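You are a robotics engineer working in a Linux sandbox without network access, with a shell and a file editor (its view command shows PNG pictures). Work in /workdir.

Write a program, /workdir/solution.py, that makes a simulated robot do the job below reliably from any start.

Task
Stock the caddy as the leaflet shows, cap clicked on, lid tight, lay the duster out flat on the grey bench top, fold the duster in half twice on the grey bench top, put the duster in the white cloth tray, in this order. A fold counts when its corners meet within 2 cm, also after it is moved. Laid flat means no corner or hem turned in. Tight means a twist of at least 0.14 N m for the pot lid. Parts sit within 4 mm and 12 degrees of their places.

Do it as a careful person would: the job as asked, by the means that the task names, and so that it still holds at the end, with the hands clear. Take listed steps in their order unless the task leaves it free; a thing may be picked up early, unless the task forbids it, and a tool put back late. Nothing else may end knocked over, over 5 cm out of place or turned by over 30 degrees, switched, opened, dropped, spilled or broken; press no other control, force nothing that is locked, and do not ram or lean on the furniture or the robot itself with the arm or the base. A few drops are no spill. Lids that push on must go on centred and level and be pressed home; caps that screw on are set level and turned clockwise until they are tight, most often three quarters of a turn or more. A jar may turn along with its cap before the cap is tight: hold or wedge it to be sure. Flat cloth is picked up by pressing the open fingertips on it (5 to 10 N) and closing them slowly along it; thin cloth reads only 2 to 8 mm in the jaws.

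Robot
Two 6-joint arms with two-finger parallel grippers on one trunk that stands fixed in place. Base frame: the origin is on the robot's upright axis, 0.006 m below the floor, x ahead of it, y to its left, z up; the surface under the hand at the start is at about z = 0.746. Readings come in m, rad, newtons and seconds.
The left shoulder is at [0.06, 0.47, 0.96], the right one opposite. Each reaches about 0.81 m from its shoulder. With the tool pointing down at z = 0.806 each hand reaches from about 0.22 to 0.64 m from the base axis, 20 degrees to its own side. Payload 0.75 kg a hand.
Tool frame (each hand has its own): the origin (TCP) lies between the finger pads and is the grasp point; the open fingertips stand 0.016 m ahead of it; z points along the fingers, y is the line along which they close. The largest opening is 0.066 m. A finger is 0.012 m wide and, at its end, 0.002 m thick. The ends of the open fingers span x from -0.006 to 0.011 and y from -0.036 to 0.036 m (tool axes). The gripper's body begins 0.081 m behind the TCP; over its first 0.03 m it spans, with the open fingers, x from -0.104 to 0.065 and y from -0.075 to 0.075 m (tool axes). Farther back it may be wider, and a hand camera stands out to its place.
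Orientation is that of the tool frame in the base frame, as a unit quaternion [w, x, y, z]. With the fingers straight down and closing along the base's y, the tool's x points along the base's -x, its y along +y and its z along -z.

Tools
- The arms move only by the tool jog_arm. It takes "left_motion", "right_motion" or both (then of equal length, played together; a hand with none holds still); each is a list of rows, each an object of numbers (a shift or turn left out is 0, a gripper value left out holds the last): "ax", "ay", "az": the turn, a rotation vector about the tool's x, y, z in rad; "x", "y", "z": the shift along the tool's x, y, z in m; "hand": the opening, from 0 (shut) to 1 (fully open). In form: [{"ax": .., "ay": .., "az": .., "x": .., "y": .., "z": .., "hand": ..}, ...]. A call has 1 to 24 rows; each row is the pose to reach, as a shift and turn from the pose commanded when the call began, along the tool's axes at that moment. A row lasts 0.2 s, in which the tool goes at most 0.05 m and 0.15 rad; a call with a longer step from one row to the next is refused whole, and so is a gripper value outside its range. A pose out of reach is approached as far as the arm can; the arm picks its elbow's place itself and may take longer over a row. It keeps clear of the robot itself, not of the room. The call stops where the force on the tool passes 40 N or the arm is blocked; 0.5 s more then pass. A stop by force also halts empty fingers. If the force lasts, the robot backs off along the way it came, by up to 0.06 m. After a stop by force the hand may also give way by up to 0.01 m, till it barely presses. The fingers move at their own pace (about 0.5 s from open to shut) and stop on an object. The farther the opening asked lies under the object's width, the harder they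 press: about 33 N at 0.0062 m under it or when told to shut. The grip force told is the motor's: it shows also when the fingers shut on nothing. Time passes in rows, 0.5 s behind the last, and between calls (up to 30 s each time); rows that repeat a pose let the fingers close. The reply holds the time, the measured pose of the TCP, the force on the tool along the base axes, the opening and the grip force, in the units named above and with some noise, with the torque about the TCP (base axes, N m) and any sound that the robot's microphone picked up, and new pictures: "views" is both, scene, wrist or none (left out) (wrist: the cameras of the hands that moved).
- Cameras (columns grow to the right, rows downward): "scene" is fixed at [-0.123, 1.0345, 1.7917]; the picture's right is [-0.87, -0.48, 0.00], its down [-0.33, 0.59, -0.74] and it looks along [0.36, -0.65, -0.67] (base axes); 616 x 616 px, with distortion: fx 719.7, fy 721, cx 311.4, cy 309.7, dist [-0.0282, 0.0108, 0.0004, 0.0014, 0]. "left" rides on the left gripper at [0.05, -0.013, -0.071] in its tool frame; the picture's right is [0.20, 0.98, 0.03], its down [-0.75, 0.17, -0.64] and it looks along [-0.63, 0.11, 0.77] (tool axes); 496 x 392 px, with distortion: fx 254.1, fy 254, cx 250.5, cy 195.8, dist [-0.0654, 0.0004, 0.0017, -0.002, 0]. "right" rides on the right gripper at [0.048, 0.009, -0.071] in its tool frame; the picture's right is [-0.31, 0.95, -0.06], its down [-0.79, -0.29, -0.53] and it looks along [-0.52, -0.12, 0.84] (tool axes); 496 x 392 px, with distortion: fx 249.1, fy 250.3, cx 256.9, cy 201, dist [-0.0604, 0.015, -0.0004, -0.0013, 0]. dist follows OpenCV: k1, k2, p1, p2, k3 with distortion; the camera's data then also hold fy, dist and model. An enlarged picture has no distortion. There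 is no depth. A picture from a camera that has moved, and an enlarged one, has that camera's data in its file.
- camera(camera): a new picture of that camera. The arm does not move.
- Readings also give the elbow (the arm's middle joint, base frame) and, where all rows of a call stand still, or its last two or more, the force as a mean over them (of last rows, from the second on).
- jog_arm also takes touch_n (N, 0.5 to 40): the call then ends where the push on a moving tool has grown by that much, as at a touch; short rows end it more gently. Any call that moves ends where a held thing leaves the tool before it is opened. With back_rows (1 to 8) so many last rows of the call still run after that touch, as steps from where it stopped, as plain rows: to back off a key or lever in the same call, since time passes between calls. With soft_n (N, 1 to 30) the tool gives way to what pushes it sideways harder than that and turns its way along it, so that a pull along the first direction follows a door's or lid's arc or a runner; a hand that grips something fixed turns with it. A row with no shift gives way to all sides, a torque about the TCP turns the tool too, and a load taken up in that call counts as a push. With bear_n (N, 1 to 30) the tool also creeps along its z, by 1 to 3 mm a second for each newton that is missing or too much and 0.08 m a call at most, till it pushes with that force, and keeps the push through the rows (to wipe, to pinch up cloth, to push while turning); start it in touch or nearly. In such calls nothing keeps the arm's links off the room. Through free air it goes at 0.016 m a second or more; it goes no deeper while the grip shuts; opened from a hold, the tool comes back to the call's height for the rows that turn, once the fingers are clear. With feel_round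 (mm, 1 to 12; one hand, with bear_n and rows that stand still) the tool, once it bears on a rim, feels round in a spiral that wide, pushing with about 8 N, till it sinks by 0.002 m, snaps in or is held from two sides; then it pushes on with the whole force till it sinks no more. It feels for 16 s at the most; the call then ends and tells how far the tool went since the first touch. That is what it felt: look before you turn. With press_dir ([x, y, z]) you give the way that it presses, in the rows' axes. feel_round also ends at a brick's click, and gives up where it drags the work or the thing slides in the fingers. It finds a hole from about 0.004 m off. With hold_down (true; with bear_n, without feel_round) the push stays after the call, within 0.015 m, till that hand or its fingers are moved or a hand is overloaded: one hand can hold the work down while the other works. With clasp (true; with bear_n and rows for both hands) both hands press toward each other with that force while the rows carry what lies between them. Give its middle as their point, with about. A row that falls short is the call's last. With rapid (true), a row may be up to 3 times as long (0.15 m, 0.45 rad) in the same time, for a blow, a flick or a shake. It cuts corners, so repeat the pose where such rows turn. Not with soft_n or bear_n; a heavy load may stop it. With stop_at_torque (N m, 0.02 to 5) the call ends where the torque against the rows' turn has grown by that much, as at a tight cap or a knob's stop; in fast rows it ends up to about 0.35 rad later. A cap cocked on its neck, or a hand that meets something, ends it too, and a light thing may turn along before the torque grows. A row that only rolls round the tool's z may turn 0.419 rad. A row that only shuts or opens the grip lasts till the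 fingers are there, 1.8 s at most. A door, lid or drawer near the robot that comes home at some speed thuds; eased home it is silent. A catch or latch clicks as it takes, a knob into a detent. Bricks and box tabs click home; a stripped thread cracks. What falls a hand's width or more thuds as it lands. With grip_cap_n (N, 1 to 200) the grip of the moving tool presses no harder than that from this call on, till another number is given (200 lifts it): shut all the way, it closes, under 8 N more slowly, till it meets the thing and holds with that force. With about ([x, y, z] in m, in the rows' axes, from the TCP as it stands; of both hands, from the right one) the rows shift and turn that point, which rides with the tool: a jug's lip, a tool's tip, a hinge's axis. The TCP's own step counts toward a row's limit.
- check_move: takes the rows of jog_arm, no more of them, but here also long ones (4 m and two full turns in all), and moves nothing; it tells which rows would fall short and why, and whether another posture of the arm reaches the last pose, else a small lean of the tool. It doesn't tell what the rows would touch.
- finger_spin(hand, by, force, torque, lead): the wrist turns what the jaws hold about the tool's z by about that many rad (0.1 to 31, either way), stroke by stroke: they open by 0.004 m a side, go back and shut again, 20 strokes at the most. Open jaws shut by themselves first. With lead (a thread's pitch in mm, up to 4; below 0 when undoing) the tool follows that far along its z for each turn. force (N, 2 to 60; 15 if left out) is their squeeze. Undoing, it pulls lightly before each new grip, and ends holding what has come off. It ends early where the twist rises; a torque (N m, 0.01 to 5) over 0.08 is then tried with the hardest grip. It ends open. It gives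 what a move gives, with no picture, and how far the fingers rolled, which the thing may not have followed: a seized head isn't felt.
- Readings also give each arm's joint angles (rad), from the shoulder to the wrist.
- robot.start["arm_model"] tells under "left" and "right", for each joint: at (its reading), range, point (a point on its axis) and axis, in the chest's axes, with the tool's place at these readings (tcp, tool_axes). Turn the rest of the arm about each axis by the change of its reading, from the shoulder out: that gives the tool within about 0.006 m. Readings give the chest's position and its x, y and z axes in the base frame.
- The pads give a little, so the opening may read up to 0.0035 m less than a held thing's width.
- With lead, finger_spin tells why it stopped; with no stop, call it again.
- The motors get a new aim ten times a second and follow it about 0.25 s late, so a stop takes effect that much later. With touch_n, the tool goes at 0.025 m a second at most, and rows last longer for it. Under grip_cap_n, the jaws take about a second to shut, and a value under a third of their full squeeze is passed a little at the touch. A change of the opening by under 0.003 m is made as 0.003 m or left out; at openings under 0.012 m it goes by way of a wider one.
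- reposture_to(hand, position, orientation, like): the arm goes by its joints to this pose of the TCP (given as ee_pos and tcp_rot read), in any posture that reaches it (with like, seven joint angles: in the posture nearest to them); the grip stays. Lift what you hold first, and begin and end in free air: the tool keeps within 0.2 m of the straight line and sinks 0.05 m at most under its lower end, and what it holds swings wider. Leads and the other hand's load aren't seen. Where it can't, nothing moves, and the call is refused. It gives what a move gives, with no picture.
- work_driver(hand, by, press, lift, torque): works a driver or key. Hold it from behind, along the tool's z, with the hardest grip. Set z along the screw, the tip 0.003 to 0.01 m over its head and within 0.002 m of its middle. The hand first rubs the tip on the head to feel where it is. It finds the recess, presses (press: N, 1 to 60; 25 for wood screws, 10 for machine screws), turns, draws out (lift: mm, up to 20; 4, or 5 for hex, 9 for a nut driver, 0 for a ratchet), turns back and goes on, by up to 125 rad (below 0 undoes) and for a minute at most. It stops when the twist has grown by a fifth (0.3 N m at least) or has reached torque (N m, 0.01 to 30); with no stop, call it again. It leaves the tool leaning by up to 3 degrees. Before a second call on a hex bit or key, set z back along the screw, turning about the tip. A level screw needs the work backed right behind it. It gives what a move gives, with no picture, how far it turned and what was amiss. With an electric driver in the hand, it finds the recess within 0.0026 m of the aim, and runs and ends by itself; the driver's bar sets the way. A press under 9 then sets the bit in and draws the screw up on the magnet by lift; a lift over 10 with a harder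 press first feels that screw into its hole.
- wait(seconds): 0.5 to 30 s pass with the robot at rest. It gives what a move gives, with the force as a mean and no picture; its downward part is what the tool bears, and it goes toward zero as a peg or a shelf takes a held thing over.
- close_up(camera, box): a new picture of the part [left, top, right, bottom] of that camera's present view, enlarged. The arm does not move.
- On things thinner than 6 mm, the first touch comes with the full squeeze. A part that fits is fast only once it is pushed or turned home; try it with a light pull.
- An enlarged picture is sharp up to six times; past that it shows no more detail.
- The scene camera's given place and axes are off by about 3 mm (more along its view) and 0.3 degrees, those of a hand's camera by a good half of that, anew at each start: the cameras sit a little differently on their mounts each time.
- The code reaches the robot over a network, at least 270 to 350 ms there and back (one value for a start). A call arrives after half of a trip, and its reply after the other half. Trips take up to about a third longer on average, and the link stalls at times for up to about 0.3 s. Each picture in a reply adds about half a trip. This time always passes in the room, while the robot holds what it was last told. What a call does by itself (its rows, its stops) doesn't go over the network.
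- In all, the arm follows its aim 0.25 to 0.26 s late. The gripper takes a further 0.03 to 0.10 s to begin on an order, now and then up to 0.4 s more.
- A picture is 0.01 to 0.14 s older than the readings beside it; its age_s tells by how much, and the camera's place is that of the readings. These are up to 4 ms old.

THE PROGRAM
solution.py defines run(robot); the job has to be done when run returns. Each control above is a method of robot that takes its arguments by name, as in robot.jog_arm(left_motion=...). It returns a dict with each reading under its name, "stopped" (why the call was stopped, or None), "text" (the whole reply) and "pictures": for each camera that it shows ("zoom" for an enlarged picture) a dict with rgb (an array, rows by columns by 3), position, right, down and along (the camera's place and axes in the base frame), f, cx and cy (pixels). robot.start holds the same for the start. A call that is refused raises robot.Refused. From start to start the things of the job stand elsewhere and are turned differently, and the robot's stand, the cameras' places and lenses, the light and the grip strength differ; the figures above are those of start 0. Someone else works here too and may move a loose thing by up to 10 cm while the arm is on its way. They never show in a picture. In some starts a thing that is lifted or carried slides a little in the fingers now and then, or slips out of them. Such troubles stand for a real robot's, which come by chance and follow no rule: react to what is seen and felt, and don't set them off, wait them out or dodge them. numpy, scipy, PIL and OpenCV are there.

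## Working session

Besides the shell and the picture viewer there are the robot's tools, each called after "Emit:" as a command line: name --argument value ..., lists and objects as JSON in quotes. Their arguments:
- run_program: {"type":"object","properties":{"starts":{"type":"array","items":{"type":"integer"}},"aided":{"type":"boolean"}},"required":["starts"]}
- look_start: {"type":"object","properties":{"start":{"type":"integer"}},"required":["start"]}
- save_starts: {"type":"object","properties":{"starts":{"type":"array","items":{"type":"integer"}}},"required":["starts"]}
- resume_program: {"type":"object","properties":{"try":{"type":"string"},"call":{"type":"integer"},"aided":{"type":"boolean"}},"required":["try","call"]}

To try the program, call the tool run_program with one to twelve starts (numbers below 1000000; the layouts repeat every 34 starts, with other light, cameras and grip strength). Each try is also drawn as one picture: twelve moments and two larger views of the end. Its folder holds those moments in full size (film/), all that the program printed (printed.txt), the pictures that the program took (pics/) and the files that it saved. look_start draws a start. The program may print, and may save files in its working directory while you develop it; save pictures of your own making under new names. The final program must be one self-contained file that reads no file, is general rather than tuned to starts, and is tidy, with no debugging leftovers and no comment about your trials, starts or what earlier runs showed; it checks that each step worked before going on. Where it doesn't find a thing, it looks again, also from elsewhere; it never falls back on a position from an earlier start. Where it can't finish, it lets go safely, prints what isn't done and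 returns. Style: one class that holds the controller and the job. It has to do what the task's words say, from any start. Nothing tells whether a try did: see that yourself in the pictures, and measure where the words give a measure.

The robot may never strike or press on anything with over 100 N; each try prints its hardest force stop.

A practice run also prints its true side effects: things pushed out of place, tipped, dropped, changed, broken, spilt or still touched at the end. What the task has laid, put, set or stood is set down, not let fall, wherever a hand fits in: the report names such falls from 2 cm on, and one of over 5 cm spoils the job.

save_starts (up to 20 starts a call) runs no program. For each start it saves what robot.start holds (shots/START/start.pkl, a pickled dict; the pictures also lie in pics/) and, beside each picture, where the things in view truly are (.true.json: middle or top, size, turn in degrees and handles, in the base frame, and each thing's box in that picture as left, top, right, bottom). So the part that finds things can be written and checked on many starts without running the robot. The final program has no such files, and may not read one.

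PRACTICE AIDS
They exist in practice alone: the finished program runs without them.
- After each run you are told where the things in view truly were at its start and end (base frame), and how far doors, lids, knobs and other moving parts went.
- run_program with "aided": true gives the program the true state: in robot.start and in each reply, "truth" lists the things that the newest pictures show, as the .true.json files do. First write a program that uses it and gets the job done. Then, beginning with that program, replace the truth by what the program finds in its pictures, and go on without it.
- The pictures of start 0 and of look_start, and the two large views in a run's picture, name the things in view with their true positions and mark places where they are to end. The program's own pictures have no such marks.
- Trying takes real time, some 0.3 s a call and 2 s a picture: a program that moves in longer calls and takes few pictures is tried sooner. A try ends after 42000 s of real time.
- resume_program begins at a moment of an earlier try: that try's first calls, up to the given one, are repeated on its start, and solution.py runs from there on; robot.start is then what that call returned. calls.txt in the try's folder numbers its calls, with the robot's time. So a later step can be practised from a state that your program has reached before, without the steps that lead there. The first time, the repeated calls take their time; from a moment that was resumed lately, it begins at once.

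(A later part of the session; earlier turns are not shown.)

```bash
cd /workdir && cat src/90_job.py; cat tmp/y3.py; cat dev/harness.py
```

```text
    # ------------------------------------------------------------ the job

    def recover(self):
        """After a mishap: note what the hands have lost, and raise them."""
        self.call("wait", seconds=1.0)
        laden = {hand: self.tips(hand) for hand in HANDS if self.site is not None and self.holds_cloth(hand)}
        if any(tips[2, 3] > self.level + 0.05 for tips in laden.values()):
            self.trail(laden)
        for hand in HANDS:
            if self.held[hand] and not self.holds(hand, self.held[hand][0]):
                self.lost[self.held[hand][0]] = flat(self.load_pose(hand)[:3, 3]) + self.level * UP
                self.held[hand] = None
            if not self.held[hand]:
                self.set_jaws(hand, self.width(hand) + 0.012)
            tool = self.tool(hand)
            tips = carry(tool, TIPS)
            if tips[2] < self.level + 0.15:
                self.slide(hand, self.within_reach(hand, tool[:3, :3], flat(tips) + (self.level + 0.17) * UP))
        if "caddy" in self.lost:
            self.refind_caddy()
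            del self.lost["caddy"]

    def achieve(self, step, *arguments, tries=8):
        """Do a step, again if something goes wrong."""
        for self.mishaps in range(tries):
            try:
                if self.mishaps:
                    self.recover()
                return step(*arguments)
            except (RuntimeError, self.robot.Refused) as error:
                self.note('FAILED', step.__name__, arguments, error)  #D
                trouble = error
        raise RuntimeError(trouble)

    def prepare(self):
        """Find the things and calibrate the arms."""
        self.find_caddy()
        self.find_bench()
        self.survey(STANDING, self.bench[:3, 3], 1)
        for hand in (OTHER[self.stocker], self.stocker):
            self.travel(OTHER[hand], self.resting_posture(OTHER[hand], away_from=self.caddy_corners() + 0.2 * UP))
            if not self.calibrate(hand):
                raise RuntimeError(f"the {hand} hand's camera doesn't see the caddy")
        if self.refind_caddy() > 0.004:
            raise RuntimeError("the caddy was moved")
        missing = [name for name in STANDING if name not in self.place]
        if missing:
            self.survey(missing, self.place["caddy"][:3, 3] / 2 + self.bench[:3, 3] / 2 - 0.1 * EX, 8)

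    def locate(self, name):
        """Find a thing whose place is not known."""
        near = self.lost.get(name, self.bench[:3, 3])
        if name in BARS:
            if name not in self.lost and "rest" not in self.place:
                self.locate("rest")
            near = self.lost.pop(name, None)
            self.find_bars([bar for bar in BARS if bar not in self.seated],
                           self.place["rest"][:3, 3] if near is None else near)
        else:
            self.survey([name], near)
        if name not in self.place:
            raise RuntimeError(f"the {name} was not found")

    def stock(self, name):
        hand, helper = self.stocker, OTHER[self.stocker]
        for _ in range(8):
            if name in self.seated:
                return self.check_seat(name)
            if self.held[hand]:
                self.fit_in(hand)
            elif self.held[helper]:
                (self.hand_over if name in BARS else self.put_aside)(helper)
            elif name in self.place:
                (self.fetch_bar if name in BARS else self.fetch)(name)
            else:
                self.locate(name)
        raise RuntimeError(f"the {name} is not in its place")
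def experiment(j):
    k=int(os.getcwd().split('start')[-1].split('/')[0]) if 'start' in os.getcwd() else 0
    V['limit']=3000; V['over']=k in (26,30,33,2,6,12)
    j.note('CWD',os.getcwd(),V)
    if not j.seated:
        j.achieve(j.prepare,tries=3);j.mark('cal')
        for n in SEATS:
            j.achieve(j.stock,n,tries=6)
            if n=='lid': j.achieve(j.tighten_lid,tries=2);j.mark('tight')
        j.park(j.caddy_corners());j.mark('stocked')
    if j.site is None: j.achieve(j.find_tray,tries=2);j.achieve(j.clear_site,tries=2);j.mark('site')
    j.achieve(j.fold_duster,tries=8);j.mark('folded');j.achieve(j.put_away,tries=2);j.mark('end')
import pickle, time, os, traceback
np.set_printoptions(suppress=True, linewidth=220, precision=2)
TRUE = dict(caddy='care caddy', can='spray can', pot='grease pot', oil='oil bottle', brush='wire brush', rod='brass rod', stone='polishing stone', cap='can cap', lid='pot lid', duster='duster', tray='white cloth tray', rest='tool rest', bench='grey bench top', leaflet='leaflet')
V = {}
class Dev(Job):
    def __init__(self, robot, state=None):
        self.log = []; self.n = 0; self.truth = {t['name']: t for t in robot.start.get('truth', [])}; self.t0 = time.time()
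        if state is None: Job.__init__(self, robot)
        else:
            self.__dict__.update(pickle.load(open(state, 'rb'))); self.robot = robot; self.now.update(robot.start); self.__dict__.setdefault('going', {h: np.zeros(6) for h in HANDS}); self.__dict__.setdefault('lost', {}); self.__dict__.setdefault('folds', 0); self.clicked = False; self.__dict__.setdefault('pulls', 0); self.__dict__.setdefault('turned_over', False); self.__dict__.setdefault('hangs', 0); self.__dict__.setdefault('smoothed', []); self.__dict__.setdefault('random', np.random.default_rng(0)); self.stocker = 'left'; self.__dict__.setdefault('mishaps', 0); self.__dict__.setdefault('lid_turn', 0); self.__dict__.setdefault('caddy_home', self.place['caddy']); self.grey = {(c, z): self.grey.get((c, z), self.grey.get(c)).copy() for c in self.wide for z in (False, True)}
    def call(self, control, **k):
        t = time.time(); aim = {h: self.aim[h].copy() for h in HANDS}
        r = Job.call(self, control, **k); self.n += 1
        self.truth.update({t['name']: t for t in r.get('truth', [])})
        e = dict(n=self.n, control=control, args=k, reply={a: b for a, b in r.items() if a != 'pictures'}, real=time.time() - t, aim=aim, tool={h: self.tool(h) for h in HANDS}, q=dict(self.q))
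        if 'camera' in k: e['frame'] = self.camera_frame(k['camera']); e['grey'] = self.grey[k['camera'], control == 'close_up'].copy()
        self.log.append(e)
        extra = [l for l in r['text'].split('\n') if not l.startswith(('time', 'left_', 'right_', 'chest', 'left joints', 'right joints', 'stops so far', 'stopped in')) and 'stops so far' not in l and 'of its own' not in l and l.strip() not in ('', 'taken')]
        if extra or r['stopped']: self.note('   >>', control, r['stopped'], '|', ' / '.join(extra))
        return r
    def note(self, *a):
        with open('notes.txt', 'a') as f: print(f"[{self.n} {self.now.get('time')}]", *[round(float(x), 4) if isinstance(x, (float, np.floating)) else x for x in a], file=f)
    def mark(self, name):
        d = {k: v for k, v in self.__dict__.items() if k not in ('robot', 'log', 't0')}; d['now'] = {k: v for k, v in self.now.items() if k != 'pictures'}
        pickle.dump(d, open(f'state_{self.n}_{name}.pkl', 'wb')); self.note('MARK', name, 'real', round(time.time() - self.t0), 'cpu', round(time.process_time()))
        if name == 'seen' and not self.folds and time.time() - self.t0 > V.get('limit', 1e9): raise KeyError('time')
    def true(self, name):
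        t = self.truth.get(TRUE[name]) or self.truth.get('cloth tray' if name == 'tray' else '')
        return t
    def adopt_truth(self, names=('can','pot','oil','cap','lid','tray','rest','leaflet')):
        c = self.true('caddy'); self.off = self.place['caddy'][:3, 3] - (np.array(c['centre']) - [0, 0, .015])
        for n in names:
            t = self.truth.get('cloth tray') if n == 'tray' else self.true(n)
            if t is None: continue
            p = np.array(t['centre']) + self.off; p[2] = self.level; R = about_z(np.radians(t.get('yaw', 0)))
            if n == 'leaflet': p = p - R @ [0, .085, 0]
            self.place[n] = pose(R, p)
    def to_true(self):
        c = self.caddy0; return pose(about_z(np.radians(c[0]['yaw'])), np.array(c[0]['centre']) - [0, 0, .015]) @ inverse(c[1])
    def miss(self, name, frame):
        if not hasattr(self, 'caddy0'): self.caddy0 = (self.true('caddy'), self.place['caddy'])
        t = self.truth.get('cloth tray') if name == 'tray' else self.true(name)
        if not t or not self.caddy0[0]: return ''
        c = np.array(t['centre']); mine = carry(self.to_true(), self.extent(name, frame).mean(0))
        return 'vs truth', ((mine - c) * 1000).round(1).tolist(), t.get('yaw'), t.get('tilt')
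    def draw(self, view, outline, frame, tag):
        im = (view['image'] * 150).clip(0, 255).astype(np.uint8)[..., ::-1].copy()
        for o, f in zip(*((outline, frame) if isinstance(outline, list) else ([outline], [frame]))):
            for e in o(carry(inverse(f), view['eye'])):
                for p in project(view, carry(f, e[0])): cv2.circle(im, tuple(int(v) for v in np.clip(p, -9, 9999) + .5), 1, (255, 0, 255), -1)
        cv2.imwrite(f'fit_{self.n:03d}_{len(os.listdir(".")):03d}_{tag}.jpg', im)
    def cloth_note(self, views, rim, tag='cloth'):
        d = self.true('duster'); c = np.r_[(rim.min(0) + rim.max(0))[:2] / 2, self.level]; H = .26; cell = .0013
        g = level_grid(c, H, cell)[::-1, ::-1].transpose(1, 0, 2); ims = [sample(v['image'], project(v, g)) for v in views]; im = (np.where((g[..., 1:2] > c[1]), ims[0], ims[-1]) * 150).clip(0, 255).astype(np.uint8)[..., ::-1].copy()
        P = lambda p: (int((H - p[1] + c[1]) / cell + .5), int((H - p[0] + c[0]) / cell + .5))
        for p in rim[::4]: im[min(P(p)[1], len(im) - 1), min(P(p)[0], len(im) - 1)] = (255, 0, 255)
        for t, b, a, s in rim_corners(rim): cv2.putText(im, f'{s:.1f}', P(t - .012 * (a + b)), 0, .35, (255, 255, 255))
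        box = rim_box(rim); own = []
        if d:
            own = carry(inverse(self.to_true()), np.array(d['own_corners']))
            for i, p in enumerate(own): cv2.circle(im, P(p), 2, (255, 0, 0), -1); cv2.putText(im, str(i), P(p), 0, .4, (255, 0, 0))
            own = ((own - self.level * UP) * 1000).round().astype(int).tolist()
        cv2.putText(im, f'{os.getcwd()[-11:]} {self.n} {d and d.get("lies_open")}', (3, 14), 0, .45, (255, 255, 255))
        cv2.imwrite(f'fit_{self.n:03d}_{tag}.jpg', im)
        self.note(tag, 'area', round(ring_area(rim) / .0972, 3), 'sides', (length(np.roll(box, -1, 0) - box) * 1000).round(), 'dent', round(1000 * length(even_ring(box)[:, None] - rim).min(1).max()), '|', d and (d.get('lies_open'), round(1000 * (d['top_z'] - self.caddy0[0]['centre'][2] + .015))), own, own and d['lies_open'] < .6 and ('GAP', [int(length(np.array(own[a]) - own[b])) for a, b in ((0, 3), (1, 2), (0, 1), (2, 3), (0, 2), (1, 3))]) or '')
    def own(self):
        d = self.true('duster')
        return d and ((carry(inverse(self.to_true()), np.array(d['own_corners'])) - self.level * UP) * 1000).round().astype(int).tolist()
    def snap(self, tag, p, s=(.11, .11, .04)):
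        if V.get('snap', 1): self.look('scene', p + box_corners(s)); self.note('   SNAP', tag, self.own(), [self.width(h) for h in HANDS], [int((self.tips(h)[2, 3] - self.level) * 1e3) for h in HANDS])
    def peek(self, h, *a):
        p, q = (carry(self.tool(k), hand_points(round(self.width(k), 3))) for k in HANDS)
        if V.get('snap', 1): self.look(h)
        self.note('   SNAP' if V.get('snap', 1) else '   peek', h, self.own(), self.width(h), round(length(p[:, None] - q).min() * 1000), self.force(h), *a)
    def done(self): pickle.dump(self.log, open('log.pkl', 'wb'))
def find_state(robot):
    import glob
    if not robot.start.get('time'): return None
    best = []
    for f in glob.glob('/workdir/runs/*/state_*.pkl'):
        if not any(k in f for k in globals().get('MARKS', ('stocked',))): continue
        now = pickle.load(open(f, 'rb'))['now']
        best.append((abs(now['time'] - robot.start['time']) * .002 + sum(length(np.array(now[h + '_ee_pos']) - robot.start[h + '_ee_pos']) for h in HANDS), -os.path.getmtime(f), f))
    open('notes.txt', 'a').write(f'STATE {min(best)}\n')
    return min(best)[2]
def run(robot):
    job = Dev(robot, globals().get('STATE') or find_state(robot))
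    try: experiment(job)
    except Exception: job.note(traceback.format_exc()); print(traceback.format_exc()[-600:])
    finally: job.done()
def next_variant():
    L = open('/workdir/tmp/queue.txt').read().strip().split('\n'); open('/workdir/tmp/queue.txt', 'w').write('\n'.join(L[1:] + L[:1]))
    open('notes.txt', 'a').write('VARIANT ' + L[0] + '\n'); return eval('dict(' + L[0] + ')')
def at_call(j, run, n):
    j.n = n
    for h in HANDS: j.q[h] = j.read_joints(h)
    j.aim = [e for e in pickle.load(open(f'/workdir/runs/{run}/log.pkl', 'rb')) if e['n'] == n + 1][0]['aim']
```

```bash
cd /workdir && python dev/show.py arm_spine resting_posture hidden outlook hover ease look; cat dev/ed.py; cat tmp/k3.py; cat tmp/seq.py; cat tmp/cl.py
```

```text
    def arm_spine(self, hand, q):
        """Points along an arm, with the radius that it has there."""
        elbow, tool = arm_frames(hand, q + self.zero[hand])
        wrist, body = carry(tool, [[0, 0, -HAND_LENGTH], [-0.02, 0, -0.1]])
        links = [(SHOULDER[hand] - 0.12 * UP, elbow, 0.06), (elbow, wrist, 0.055), (wrist, body, 0.09),
                 (body, tool[:3, 3], 0.045)]
        return np.vstack([np.c_[np.linspace(a, b, 7), np.full(7, radius)] for a, b, radius in links])
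    def resting_posture(self, hand, points=None, away_from=None):
        """A raised posture near the present one that hides little and leaves room for the other arm."""
        options = []
        for inward, reach in itertools.product(np.arange(-1.75, 0.6, 0.25), (0.22, 0.34, 0.46)):
            way = SENSE[hand] * inward
            q = backward(hand, pose(pointing_down(way), SHOULDER[hand] + reach * heading(way) + 0.11 * UP))
            cost = 0.02 * np.abs(q - self.q[hand])[:3].sum()
            if points is not None:
                cost += self.hidden(hand, q, points)
            if away_from is not None:
                spine = self.arm_spine(hand, q)
                cost += 20 * max(0.0, 0.2 - (length(spine[:, None, :3] - away_from).min(1) - spine[:, 3]).min())
            options.append((cost, q))
        return min(options, key=lambda option: option[0])[1]
    def hidden(self, hand, q, points):
        """The share of some points that an arm would hide from the scene camera."""
        spine = self.arm_spine(hand, q)
        gaps = segment_gap(spine[:, None, :3], self.scene_frame[:3, 3], np.asarray(points)[None])
        return (gaps < spine[:, 3:]).any(0).mean()
    def outlook(self, hand, target, distance, yaw=0.0):
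        """A posture from which a hand's camera sees a place as nearly from above as the arm allows, or None."""
        way = bearing(target - SHOULDER[hand])
        for lean in np.arange(0, 1.3, 0.1):
            q = self.posture(hand, self.viewing_pose(hand, target, pointing_down(way + yaw, lean, way),
                                                     distance * (1 + 0.4 * lean)))
            if joint_room(q) > 0.05 and self.clearance(hand, q) > 0.03:
                return q
        return None
    def hover(self, hand, target, distance, yaw=0.0):
        q = self.outlook(hand, target, distance, yaw)
        if q is not None:
            self.travel(hand, q, OPENING)
        return q is not None
    def ease(self, hand, tool, width, skip, load=None, rises=(0.02, 0.045, 0.075), least=0.0005):
        """How good a pose is that is reached from above: the more, the better; None if it won't do."""
        q = self.posture(hand, tool)
        if joint_room(q) < -0.07 or carry(tool, hand_points(width))[:, 2].min() < self.level - 0.003:
            return None
        way = [q] + [self.posture(hand, shifted(tool, rise * UP)) for rise in rises]
        room = min(map(joint_room, way))
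        gap = min(self.clearance(hand, p, width, (*skip, "bench", "duster"), load) for p in way)
        if gap < least or room < -0.07 or np.abs(way[-1] - q).max() > 0.8:
            return None
        return (min(gap, 0.015) * 50 + min(room, 0.2) + 15 * min(room, 0.0) - 0.08 * (abs(q[3]) + abs(q[5]))
                - 2 * max(0.0, 0.95 - q[2]))
    def look(self, camera, points=None, margin=6):
        """A new view of a camera: all of it, or enlarged on some points."""
        if points is None:
            picture = self.call("camera", camera=camera)["pictures"][camera]
        else:
            size = np.array(self.wide[camera]["rgb"].shape[1::-1])
            pixels = np.clip(self.wide_pixels(camera, points), 0, size)
            half = np.clip(np.ptp(pixels, axis=0) / 2 + margin, size / 12, size / 2 - 1)
            middle = np.clip((pixels.min(0) + pixels.max(0)) / 2, half, size - 1 - half)
            box = [int(value) for value in np.r_[middle - half, middle + half]]
            picture = self.call("close_up", camera=camera, box=box)["pictures"]["zoom"]
        grey = self.grey[camera, points is not None]
        if camera == "scene":
            return make_view(picture, self.scene_frame, grey)
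        tool = camera_pose(picture) @ inverse(self.told_mount[camera])
        self.q[camera] = self.sharpen(camera, self.q[camera], tool)
        return make_view(picture, self.camera_frame(camera), grey)
def sub(f,a,b,n=1):
    f='/workdir/src/'+f if '/' not in f else f
    s=open(f).read();assert a in s,(f,a);open(f,'w').write(s.replace(a,b,n))
def put(f,name,text):
    """replace the function or method `name` by text"""
    import re
    f='/workdir/src/'+f if '/' not in f else f
    s=open(f).read();m=re.search(r'^( *)(@staticmethod\n *)?def '+name+r'\(',s,re.M);assert m,(f,name)
    e=re.compile(r'\n+(?= {0,%d}\S)'%len(m[1])).search(s,m.end())
    open(f,'w').write(s[:m.start()]+text.strip('\n')+(s[e.start():] if e else '\n'))
"""dry run of the cloth moves with an ideal arm"""
from dev.util import *
import lib
class Dry(Dev):
    def play(s,aims,widths=None,**k):
        n=max(map(len,aims.values()))
        for i in range(n):
            for h,p in aims.items():
                q=p[min(i,len(p)-1)]+s.sag[h]-s.going[h]*FRICTION_LAG;s.w['jump']=max(s.w['jump'],np.abs(q-s.q[h]).max());s.q[h]=q;s.aim[h]=p[min(i,len(p)-1)]
                s.w['room']=min(s.w['room'],joint_room(q));s.w['clear']=min(s.w['clear'],s.clearance(h,q,.03,('duster','bench')))
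                s.w['low']=min(s.w['low'],carry(s.tool(h),hand_points(.01)[hand_points(.01)[:,2]<0])[:,2].min()-s.level)
            s.w['gap']=min(s.w['gap'],s.hand_gap({h:s.tips(h) for h in HANDS}))
        return dict(stopped=None,whole=True)
    def take_aim(s,st,rim): s.hover_over(s.raised(st,.03,{h:t[:3,2] for h,t in st.items()},-.1),OPENING);return st
    def width(s,h): return .003
    def span(s): return min(Dev.span(s),s.full)
    def track(s,line,*a): return line
    def snap(s,*a):0
    def peek(s,*a):0
    def note(s,*a):0
    def mark(s,*a):0
    def over(s):
        c=s.site[:3,3];s.go({h:s.outlook(h,c-.1*SENSE[h]*EY,.4,SENSE[h]*np.pi/2-bearing(c-.1*SENSE[h]*EY-SHOULDER[h])) for h in HANDS})
def trial(r,name,f):
    j=state(r,'site');del j.note;j.__class__=Dry;j.__dict__.update(hangs=1,pulls=0,smoothed=[],turned_over=False,random=np.random.default_rng(0));j.w=dict(jump=0,room=9,clear=9,low=9,gap=9)
    try: j.over();f(j);j.over();e=''
    except Exception as x: e=repr(x)[:50]
    w=j.w
    if e or w['jump']>.4 or w['room']<-.08 or w['clear']<.005 or w['gap']<.015 or w['low']<0 or len(sys.argv)<3: print(r,name,{k:round(float(v),3) for k,v in w.items()},e)
def lay(j,k,turned,over,fold=False):
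    c=carry(j.site@pose(about_z(np.pi/2*turned),.02*turned*EX),box_corners(DUSTER_SIZE)[:4]);rim=even_ring(c);C=rim_corners(rim)
    H=[(a,b) for a,b in zip(C,C[1:]+C[:1])];h=max(H,key=lambda h:unit(np.cross(UP,h[1][0]-h[0][0]))@heading(k*np.pi/2));j.hems=lambda *a:[h];j.full=length(h[0][0]-h[1][0])-.052
    j.fold_lengthwise(rim) if fold else j.spread(rim,over)
    if j.pulls: raise KeyError('pull')
if __name__=='__main__':
  for r in sys.argv[1:]:
    for k in range(4):
        for turned in (0,1):
            for over in (0,1): trial(r,f'hem {"near right far left".split()[k]} turned{turned} over{over}',lambda j:lay(j,k,turned,over))
            if (k+turned)%2==0: trial(r,f'fold {k}',lambda j:lay(j,k,turned,0,True))
    for a in range(8):
        trial(r,f'smooth {a}',lambda j:j.smooth(even_ring(carry(j.site,box_corners(DUSTER_SIZE)[:4])),carry(j.site,np.round(heading(a*np.pi/4))*DUSTER_SIZE/2)))
"""seq.py RUNGLOB: actions and true states"""
import sys,glob,re,numpy as np
for g in sys.argv[1:]:
  for r in sorted(glob.glob('runs/'+g)):
    out=[];act=''
    for l in open(r+'/notes.txt'):
        if ' LAY ' in l: act+=('S' if '0.354' in l else 'L')+('f' if 'True' in l else '')
        elif ' grips ' in l and l.strip().endswith('True'):
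            v=[float(x) for x in re.findall(r'-?\d+\.\d*',l.split('grips')[1])[:4]];d=np.subtract(v[2:],v[:2]);act+='n' if d[1]<-abs(d[0]) else 'f' if d[1]>abs(d[0]) else 'l' if d[0]<0 else 'r'
        elif 'SMOOTH' in l: act+='sm'
        elif 'PULL' in l: act+='p'
        elif 'SWIVEL' in l: act+='sw'
        elif 'BRUSH' in l: act+='br'
        elif 'FAILED fold' in l: act+='X'
        elif ' cloth area' in l and '[[' in l:
            o=float(re.search(r'\| \(([\d.]+)',l)[1]);c=np.array(eval(re.search(r'\[\[.*\]\]',l)[0]),float)
            s=np.linalg.norm(np.roll(c,-1,0)-c,axis=1);d=np.linalg.norm(c[:2]-c[2:],axis=1);n=[354,272]*2
            e=min((s-n).min(),(d-446.4).min())
            out.append(f"{act}>{l[1:].split()[0]}:{o*100:.0f}/{-e:.0f}"+('*' if e>-10 and o>.96 else ''));act=''
    print(r[5:],' '.join(out))
"""cl.py COLS W RUNGLOB... : the cloth charts of some runs, one run per row"""
from dev.util import *
import os
cols,w=int(sys.argv[1]),int(sys.argv[2]);ims=[]
for g in sys.argv[3:]:
  for r in sorted(glob.glob('runs/'+g)):
    L=[cv2.resize(cv2.imread(f),(w,w),interpolation=cv2.INTER_AREA) for f in sorted(glob.glob(r+'/fit_*_cloth.jpg'),key=lambda f:int(f.split('fit_')[1].split('_')[0]))[:int(os.environ.get('N',99))]]
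    while len(L)%cols:L.append(np.zeros((w,w,3),np.uint8))
    ims+=L
mont(ims,'tmp/o.png',cols)
```

```bash
cd /workdir && cat tmp/chain2.py; cat tmp/chain.py | head -80; python tmp/seq.py 'runs/093*' 2>&1 | head -40; ls runs | tail -15
```

```text
from chain import *
rng=np.random.default_rng(1);M=24
P=np.c_[rng.choice([.3,.6,1.2],M),rng.uniform(.9,1.9,M),rng.uniform(.35,.8,M),rng.uniform(.04,.2,M),rng.uniform(.2,2.5,M),np.linspace(-.014,.014,M)]
def path(D,start,nf,h0,a,x1):
    r=[(D+x1-.045*nf+.045*i,D+h0) for i in range(nf+1)]
    for ang in a: r.append((r[-1][0]-.045*np.cos(ang),r[-1][1]-.045*np.sin(ang)))
    return r+slow([r[-1],(D-.15,D-.16)],.02)[1:]
D=float(sys.argv[1]);C={}
for nf,h0,a,x1 in itertools.product((0,2,3),(0,-.012),[(.3,.3,1.2),(.5,.5,1.),(.75,.75),(.6,.2,1.),(.2,.6,1.),(0,.6,1.2),(.9,.3,.8)],(.03,)):
    C[str((nf,h0,a,x1))]=path(D,0,nf,h0,a,x1)
ok,tip,far,hang=sim(pad(C.values()),D,P)
print(D,np.sort(hang).round())
for k,o,t,f in zip(C,ok,tip,far): print(D,f'{k:36s}','ok',o.mean().round(2),'tip-final',(1000*(np.percentile(t[o],[5,50,95])-D+.024)).round() if o.any() else '', 'far',round(f.max()-D+.024,2))
import numpy as np, itertools, sys
def sim(rows,depth,P,T=None):
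    """rows: (K,R,2) back,height at 0.2 s; P list of (kappa,curl,mu,tau,damp). x=back (away from robot)"""
    rows=np.array(rows,float);K,R,_=rows.shape;P=np.array(P);M=len(P)
    L=depth-.024;n=int(round(L/.028));l=L/n
    kap,curl,mu,tau,damp,dz=[np.tile(c,K) for c in P.T];rr=np.repeat(rows,M,0);B=K*M;rr[...,1]+=dz[:,None]
    x=np.zeros((n+1,B,2));x[...,0]=rr[:,0,0];x[...,1]=rr[:,0,1]-l*np.arange(n+1)[:,None];v=np.zeros_like(x);h=rr[:,0].copy()
    dt=.001;rest=np.zeros((n-1,B));rest[-1]=-curl;w=np.ones(n+1);w[0]=0;far=np.zeros(B)
    for i in range(-1200,int(((R-1)*.2+.7)/dt)):
        t=max(i*dt/.2,0);k=min(int(t),R-2);f=min(t-k,1);aim=rr[:,k]*(1-f)+rr[:,k+1]*f;h+=(aim-h)*(dt/tau)[:,None]
        d=x[1:]-x[:-1];a=np.arctan2(d[...,0],-d[...,1]);b=(np.diff(a,axis=0)+np.pi+1*np.sign(curl))%(2*np.pi)-np.pi-1*np.sign(curl)
        tq=-kap*9.81*(b-rest);q=np.zeros((n,B));q[1:]+=tq;q[:-1]-=tq;nn=np.stack([np.cos(a),np.sin(a)],-1)*q[...,None]
        F=np.zeros_like(x);F[1:]+=nn;F[:-1]-=nn;F[...,1]-=9.81
        dv=v[1:]-v[:-1];F[1:]-=6*dv;F[:-1]+=6*dv
        v+=dt*(F-v*(damp if i>=0 else damp*0+10)[None,:,None]);p=x+dt*v;p[0]=h
        for it in range(4):
            for s in (0,1):
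                A,Bb=p[s:-1:2],p[s+1::2];A=A[:len(Bb)];wa=w[s:-1:2][:len(Bb),None,None];d=Bb-A;r=np.hypot(d[...,0],d[...,1])[...,None];c=d*(1-l/r)/(wa+1);A+=wa*c;Bb-=c
            pen=np.maximum(-p[...,1],0);p[...,1]+=pen;sl=p[...,0]-x[...,0];p[...,0]-=np.clip(sl,-mu*pen,mu*pen)
        v=(p-x)/dt;x=p;far=np.maximum(far,x[...,0].max(0))
        if i==-1: hang=np.degrees(a[-1])
    ok=(x[-1,:,0]>x[-2,:,0])&(x[-2,:,0]>x[-3,:,0])
    return ok.reshape(K,M),x[-1,:,0].reshape(K,M),far.reshape(K,M),hang[:M]
def pad(paths):
    R=max(map(len,paths));return [list(p)+[p[-1]]*(R-len(p)) for p in paths]
def slow(stops,step=.016):
    s=np.array(stops);g=np.r_[0,np.cumsum(np.linalg.norm(np.diff(s,axis=0),axis=1))];u=np.linspace(0,g[-1],int(g[-1]/step)+2);return list(zip(np.interp(u,g,s[:,0]),np.interp(u,g,s[:,1])))
092_start145
092_start77
092_start9
093_start10
093_start12
093_start13
093_start14
093_start2
093_start26
093_start28
093_start30
093_start32
093_start33
093_start5
093_start6
```

```bash
cd /workdir && python tmp/seq.py '093*' '092*'; N=8 python tmp/cl.py 8 240 093_start10 093_start13 093_start14 093_start5 093_start28
```

```text
093_start10 >410:28/293 p>419:39/212 p>428:65/153 p>437:75/108 lS>461:91/62 nS>484:92/62 nS>507:92/61 nS>530:91/64 nS>552:92/62 nS>575:91/63 nS>597:92/62 nS>619:92/62 rX>637:51/259 pX>646:51/259 rXX>658:51/259 nS>680:91/60 nX>697:45/343 fSf>721:83/143 sm>733:78/124 rL>759:96/31 sm>771:95/27 nLf>800:98/51
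093_start12 >391:27/286 p>400:43/198 p>409:58/191 nX>427:53/275 lS>449:97/57 sm>461:92/65 lL>494:95/89 sm>506:91/74 rS>540:96/59 sm>552:90/71 lL>574:96/68 sm>586:90/75 rS>620:96/61 sm>632:90/66 lX>651:42/224 lS>675:93/128 sm>687:90/130 nS>710:89/167 nS>731:82/234 lS>759:97/98
093_start13 >401:26/297 p>410:49/237 p>419:60/226 nL>446:95/51 sm>458:95/48 rS>482:98/32 sm>494:95/31 sm>506:94/35 rL>530:100/20 sm>542:96/27 nLf>567:96/62 sm>579:92/34 sm>591:94/45 rS>613:100/17 sm>625:97/18 r>660:52/258 sw>670:52/258 >713:27/416 >719:27/416 >728:27/416 >737:27/416 >750:26/421
093_start14 >431:24/286 p>440:50/246 nS>465:83/87 lS>499:89/62 lL>521:88/59 p>530:87/62 p>539:85/78 lS>562:93/59 fSf>587:99/72 sm>599:94/36 sm>611:94/37 p>620:93/45 rL>643:98/20 sm>655:99/23 nLf>679:97/77 sm>691:94/33 sm>703:92/53 sm>715:92/31 sm>727:95/37 lS>751:99/25 sm>763:97/24 sm>775:91/40 lL>798:99/24
093_start2 >410:27/269 p>419:43/250 p>428:51/251 nLf>457:88/89 X>463:88/89 nL>490:99/8* sm>502:96/18 nLf>526:88/74 sm>538:83/75 sm>550:84/69 sm>562:85/66 nL>585:94/55 sm>597:92/40 p>606:86/72 p>615:78/134 lS>647:99/30 sm>659:90/37 p>668:86/91 p>677:83/130 fX>695:48/281 nS>716:96/81 sm>728:90/81 p>737:83/113 p>747:78/145 lL>775:82/155 p>784:79/158 p>793:75/166 p>802:81/161 p>811:82/161 nS>832:57/307
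093_start26 
093_start28 >402:28/278 p>411:38/225 p>421:51/236 nL>456:81/92 lS>480:92/59 nS>503:91/61 nS>525:92/61 nS>548:91/62 nS>571:92/62 nS>594:92/60 nS>617:92/61 nS>640:92/60 nS>663:91/62 nS>686:91/63 nS>709:92/62 nS>732:92/62
093_start30 >413:32/274 p>422:73/153 lS>445:98/10 sm>457:95/17 sm>469:94/22 sm>481:96/14 p>490:95/19 p>499:93/41 rL>522:98/38 sm>534:97/35 fLf>558:98/49 sm>570:97/60 sm>582:94/28 rS>606:98/18 sm>618:97/24 sm>630:92/36 rL>653:99/15 sm>665:99/18 nLf>698:91/116 sm>710:88/111 sm>722:91/88 sm>734:94/97 sm>746:92/66 p>755:90/77 nL>779:94/77 sm>791:95/79 sm>803:92/79 lS>825:98/53
093_start32 >498:30/287 p>507:41/222 p>516:60/180 nL>543:89/77 p>552:86/82 p>561:83/88 p>570:88/83 nL>592:90/59 p>601:89/59 p>610:86/59 p>619:93/59 sm>631:87/64 nL>655:93/92 sm>667:92/61 p>676:89/60 p>685:84/86 rS>713:92/59 sm>725:89/62 p>734:89/91 p>743:86/136 p>752:89/60 p>761:84/74 p>770:93/57 sm>782:94/50 sm>794:91/60 rS>828:88/42 p>837:86/43 p>846:81/78 nL>871:92/56
093_start33 >461:32/306 p>470:40/213 p>479:56/184 p>488:59/161 p>497:69/124 nX>523:70/115 lS>547:90/57 nS>570:92/56 nS>593:91/58 nS>615:92/59 nS>638:92/60 nS>660:91/62 nX>680:30/306 p>689:30/308 p>698:30/286 p>707:30/286 p>716:31/286 p>725:31/290 p>734:31/287 p>743:31/291 p>752:33/288 nL>778:91/88 p>787:86/108 p>796:86/119 p>805:84/156 p>814:95/78 sm>826:91/95 p>835:84/149
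093_start5 >509:32/256 p>519:46/217 p>528:65/158 nL>564:73/180 p>573:70/180 p>582:66/184 fSf>606:94/53 sm>618:91/25 sm>630:95/13 p>639:89/56 sm>651:94/24 p>660:90/61 lS>687:98/6* sm>699:98/8* rL>727:99/7* sm>739:97/11 nLf>763:97/43 sm>775:96/46 p>784:93/59 sm>796:90/42 lX>816:52/209 pXX>829:52/209 p>838:51/220 p>847:49/232 nL>874:54/204 p>883:53/204 nL>905:53/187
093_start6 >430:24/311 p>439:47/193 p>448:59/155 nLf>476:97/32 sm>488:92/45 sm>500:92/48 p>509:90/58 sm>521:93/19 sm>533:96/19 lS>561:98/16 sm>573:97/22 p>582:92/51 rL>614:98/46 sm>626:97/48 nLf>651:88/90 sm>663:92/49 sm>675:92/44 rS>698:97/28 sm>710:98/22 p>719:97/29 p>728:96/31 p>737:97/29 rL>764:90/52 lS>787:98/26 sm>799:96/25 sm>811:92/26 p>820:91/25 p>829:90/34 fSf>852:93/84
092_start145 
092_start77 
092_start9 
```

View /workdir/tmp/o.png

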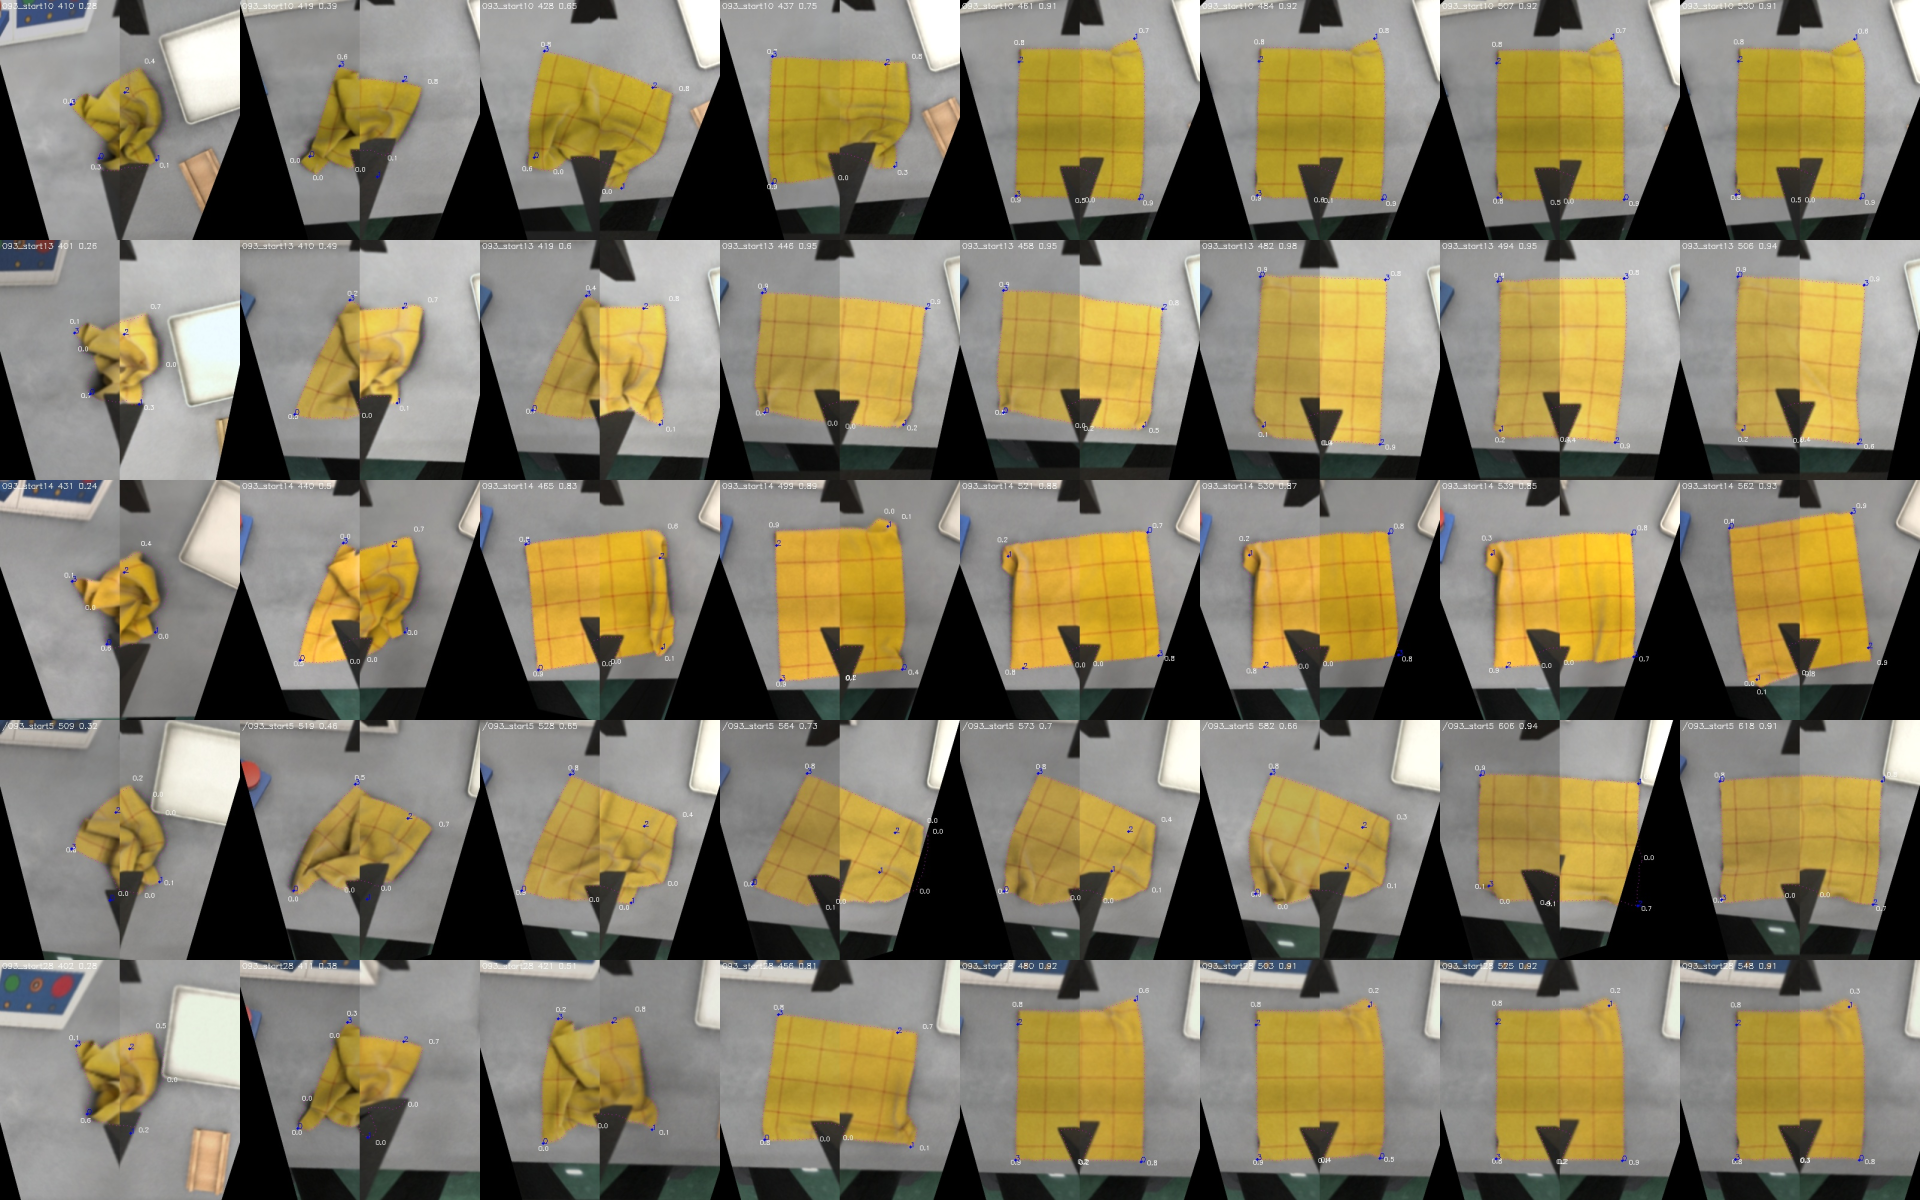

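```bash
cd /workdir && grep -h "other arm" runs/093*/notes.txt | cut -c1-330 | sort | uniq | head -12; echo; grep -h "FAILED" runs/093*/notes.txt | cut -d']' -f2 | cut -c1-150 | sort | uniq -c | sort -rn | head -20; echo; grep -H -E "site|towed|   now" runs/093*/notes.txt | cut -c1-210 | head -70
```

```text
[630 1203.7]    >> jog_arm None | right hand out of reach, approached as far as the arm can: row 17 (row 17: the arm would meet the other arm; short by 0.03 m and 0.017 rad)
[632 1206.3]    >> jog_arm None | left hand out of reach, approached as far as the arm can: row 3 (row 3: the arm would meet the other arm; short by 0.005 m and 0.0 rad)
[634 1209.5]    >> jog_arm None | right hand out of reach, approached as far as the arm can: row 6 (row 6: the arm would meet the other arm; short by 0.004 m and 0.0 rad)
[635 1211.2]    >> jog_arm None | left hand out of reach, approached as far as the arm can: row 2 (row 2: the arm would meet the other arm; short by 0.031 m and 0.052 rad)
[638 1214.5]    >> jog_arm None | left hand out of reach, approached as far as the arm can: row 1 (row 1: the arm would meet the other arm; short by 0.022 m and 0.017 rad)
[639 1215.5]    >> jog_arm None | right hand out of reach, approached as far as the arm can: row 1 (row 1: the arm would meet the other arm; short by 0.011 m and 0.052 rad)
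[644 1220.7]    >> jog_arm None | left hand out of reach, approached as far as the arm can: row 1 (row 1: the arm would meet the other arm; short by 0.024 m and 0.035 rad)
[647 1223.6]    >> jog_arm None | left hand out of reach, approached as far as the arm can: row 4 (row 4: the arm would meet the other arm; short by 0.005 m and 0.07 rad) / right hand out of reach, approached as far as the arm can: row 4 (row 4: the arm would meet the other arm; short by 0.004 m and 0.052 rad)
[652 1229.1]    >> jog_arm stopped in row 2 (left hand): the force on the tool passed its limit at 40 N (the readings are from after the stop) (hand on the other arm); the commanded pose is now the measured one | 
[652 1229.1] FAILED fold_duster () stopped in row 2 (left hand): the force on the tool passed its limit at 40 N (the readings are from after the stop) (hand on the other arm); the commanded pose is now the measured one
[807 1553.7]    >> jog_arm None | left hand out of reach, approached as far as the arm can: row 11 (row 11: the arm would meet the other arm; short by 0.021 m and 0.0 rad)
[810 1557.6]    >> jog_arm None | right hand out of reach, approached as far as the arm can: row 3 (row 3: the arm would meet the other arm; short by 0.006 m and 0.0 rad)

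      4  FAILED fold_duster () stopped in row 4 (left hand): the held thing left the tool; the commanded pose is now the measured one
      3  FAILED stock ('brush',) the brush can't be taken this way
      3  FAILED prepare () the caddy was not found
      3  FAILED fold_duster () the duster is not where it was
      2  FAILED stock ('stone',) the stone can't be taken this way
      2  FAILED stock ('rod',) something is in the hand's way
      2  FAILED stock ('pot',) the pot is not where it was
      2  FAILED fold_duster () stopped in row 9 (right hand): the held thing left the tool; the commanded pose is now the measured one
      1  FAILED stock ('rod',) the rod can't be taken this way
      1  FAILED stock ('oil',) the oil can't be taken this way
      1  FAILED stock ('cap',) the cap is not where it was
      1  FAILED fold_duster () the duster slipped out of the fingers
      1  FAILED fold_duster () the duster is out of reach
      1  FAILED fold_duster () stopped in row 2 (left hand): the force on the tool passed its limit at 40 N (the readings are from after the stop) (hand on th
      1  FAILED fold_duster () stopped in row 14 (right hand): the held thing left the tool; the commanded pose is now the measured one
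      1  FAILED fold_duster () stopped in row 1 (left hand): the arm was blocked (hand on the other arm); the commanded pose is now the measured one

runs/093_start10/notes.txt:[391 727.7] site -2.5438 [-0.06  0.1  -0.  ] [ 0.42 -0.01  0.73] 0.0
runs/093_start10/notes.txt:[397 743.9] towed can [-0.06  0.1  -0.  ] [ -0.85 -15.05   0.16] [ 6.8 -5.2 -1.9]
runs/093_start10/notes.txt:[407 752.3]    now [0.49 0.34 0.73] [('can', 0.794, 0, -93.0), ('oil', 0.793, 0, -133.0), ('cap', 0.837, 0, -143.0), ('lid', 0.793, 0, 119.0), ('pot', 0.769, 0, 99.0), ('caddy', 0.751
runs/093_start10/notes.txt:[407 752.3] MARK site real 863 cpu 43
runs/093_start12/notes.txt:[372 690.3] site -1.3174 [0.09 0.13 0.  ] [0.42 0.02 0.74] 0.0
runs/093_start12/notes.txt:[378 709.9] towed lid [0.09 0.13 0.  ] [ -2.71 -25.91   0.32] [-12.7  -6.4   4.7]
runs/093_start12/notes.txt:[388 718.8]    now [0.58 0.4  0.74] [('can', 0.798, 0, 48.0), ('oil', 0.797, 0, 151.0), ('cap', 0.841, 0, -10.0), ('lid', 0.797, 0, -116.0), ('pot', 0.773, 0, 172.0), ('caddy', 0.755,
runs/093_start12/notes.txt:[388 718.8] MARK site real 799 cpu 42
runs/093_start13/notes.txt:[382 709.4] site -2.3521 [0.01 0.12 0.  ] [0.41 0.1  0.74] -0.1
runs/093_start13/notes.txt:[388 728.3] towed lid [0.01 0.12 0.  ] [  2.77 -24.18   1.26] [-7.5 -7.   3.6]
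runs/093_start13/notes.txt:[398 737.2]    now [0.56 0.44 0.74] [('can', 0.802, 0, -108.0), ('oil', 0.802, 0, 152.0), ('cap', 0.846, 0, -102.0), ('lid', 0.802, 0, 38.0), ('pot', 0.778, 0, -118.0), ('caddy', 0.76
runs/093_start13/notes.txt:[398 737.2] MARK site real 842 cpu 43
runs/093_start14/notes.txt:[412 770.7] site -2.9 [ 0.03  0.07 -0.  ] [ 0.44 -0.02  0.75] 0.1
runs/093_start14/notes.txt:[418 786.0] towed can [ 0.03  0.07 -0.  ] [ -4.03 -19.65  -0.07] [-7.3 -2.4  0.5]
runs/093_start14/notes.txt:[428 793.5]    now [0.58 0.32 0.75] [('can', 0.806, 0, -60.0), ('oil', 0.805, 0, 64.0), ('cap', 0.849, 0, 151.0), ('lid', 0.805, 0, -4.0), ('pot', 0.781, 0, 75.0), ('caddy', 0.763, 0,
runs/093_start14/notes.txt:[428 793.5] MARK site real 886 cpu 39
runs/093_start2/notes.txt:[391 756.0] site -7.3506 [0.04 0.15 0.  ] [ 0.41 -0.08  0.73] 0.0
runs/093_start2/notes.txt:[397 773.3] towed lid [0.04 0.15 0.  ] [ -4.12 -17.02   0.27] [-7.5 -1.9  0.8]
runs/093_start2/notes.txt:[407 781.2]    now [0.56 0.27 0.73] [('can', 0.792, 0, -36.0), ('oil', 0.792, 0, 156.0), ('cap', 0.835, 0, -21.0), ('lid', 0.791, 0, 68.0), ('pot', 0.767, 0, 119.0), ('caddy', 0.749, 0
runs/093_start2/notes.txt:[407 781.2] MARK site real 876 cpu 41
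runs/093_start28/notes.txt:[383 749.0] site -2.3757 [ 0.02  0.12 -0.  ] [ 0.42 -0.02  0.74] 0.0
runs/093_start28/notes.txt:[389 766.0] towed can [ 0.02  0.12 -0.  ] [ -2.66 -12.91   1.27] [-5.1 -1.9 -3.5]
runs/093_start28/notes.txt:[399 773.5]    now [0.54 0.33 0.74] [('can', 0.795, 0, -163.0), ('oil', 0.794, 0, 137.0), ('cap', 0.838, 0, 110.0), ('lid', 0.794, 0, 17.0), ('pot', 0.77, 0, 146.0), ('caddy', 0.752, 
runs/093_start28/notes.txt:[399 773.5] MARK site real 849 cpu 42
runs/093_start30/notes.txt:[394 778.6] site -3.4004 [0.07 0.1  0.  ] [ 0.46 -0.04  0.73] 0.0
runs/093_start30/notes.txt:[400 794.7] towed lid [0.07 0.1  0.  ] [ -7.28 -20.65  -0.53] [-9.6 -3.8  4.8]
runs/093_start30/notes.txt:[410 802.9]    now [0.55 0.31 0.73] [('can', 0.797, 0, 176.0), ('oil', 0.797, 0, -76.0), ('cap', 0.841, 0, -124.0), ('lid', 0.797, 0, 108.0), ('pot', 0.773, 0, -178.0), ('caddy', 0.75
runs/093_start30/notes.txt:[410 802.9] MARK site real 867 cpu 43
runs/093_start32/notes.txt:[479 923.1] site -6.1165 [ 0.09 -0.31  0.  ] [0.44 0.05 0.74] -0.1
runs/093_start32/notes.txt:[479 923.1] site -9.8582 [ 0.04 -0.32  0.  ] [0.42 0.08 0.74] -0.1
runs/093_start32/notes.txt:[479 923.1] site -11.0138 [ 0.04 -0.28  0.  ] [0.42 0.08 0.74] -0.1
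runs/093_start32/notes.txt:[479 923.1] site -11.2343 [ 0.01  0.04 -0.  ] [ 0.42 -0.1   0.74] 0.0
runs/093_start32/notes.txt:[485 940.7] towed can [ 0.01  0.04 -0.  ] [ -8.38 -23.25  -0.4 ] [ 5.7 -7.5 -2.9]
runs/093_start32/notes.txt:[495 948.7]    now [0.57 0.17 0.74] [('can', 0.801, 0, -97.0), ('oil', 0.801, 0, 55.0), ('cap', 0.845, 0, 124.0), ('lid', 0.8, 0, 146.0), ('pot', 0.776, 0, 179.0), ('caddy', 0.758, 0,
runs/093_start32/notes.txt:[495 948.7] MARK site real 1033 cpu 40
runs/093_start33/notes.txt:[442 873.0] site -1.9698 [-0.04  0.15 -0.  ] [ 0.44 -0.08  0.73] 0.2
runs/093_start33/notes.txt:[448 892.7] towed can [-0.04  0.15 -0.  ] [-0.17 -8.8   0.28] [ 6.1 -6.5 -3.1]
runs/093_start33/notes.txt:[458 900.4]    now [0.42 0.3  0.73] [('can', 0.789, 0, -20.0), ('oil', 0.788, 0, -49.0), ('cap', 0.833, 0, -113.0), ('lid', 0.788, 0, -107.0), ('pot', 0.764, 0, -92.0), ('caddy', 0.74
runs/093_start33/notes.txt:[458 900.4] MARK site real 974 cpu 49
runs/093_start5/notes.txt:[490 919.9] site -4.3296 [ 0.04  0.07 -0.  ] [ 0.46 -0.02  0.74] 0.0
runs/093_start5/notes.txt:[496 936.2] towed can [ 0.04  0.07 -0.  ] [ -5.43 -18.89  -0.73] [-10.1  -2.4   2. ]
runs/093_start5/notes.txt:[506 945.1]    now [0.58 0.3  0.74] [('can', 0.806, 0, -165.0), ('oil', 0.806, 0, 55.0), ('cap', 0.85, 0, 56.0), ('lid', 0.805, 0, -96.0), ('pot', 0.781, 0, -124.0), ('caddy', 0.763, 0
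runs/093_start5/notes.txt:[506 945.1] MARK site real 1061 cpu 41
runs/093_start6/notes.txt:[427 828.8] site -1.5462 [-0.  0. -0.] [ 0.44 -0.05  0.74] 0.0
runs/093_start6/notes.txt:[427 828.8] MARK site real 900 cpu 48
```

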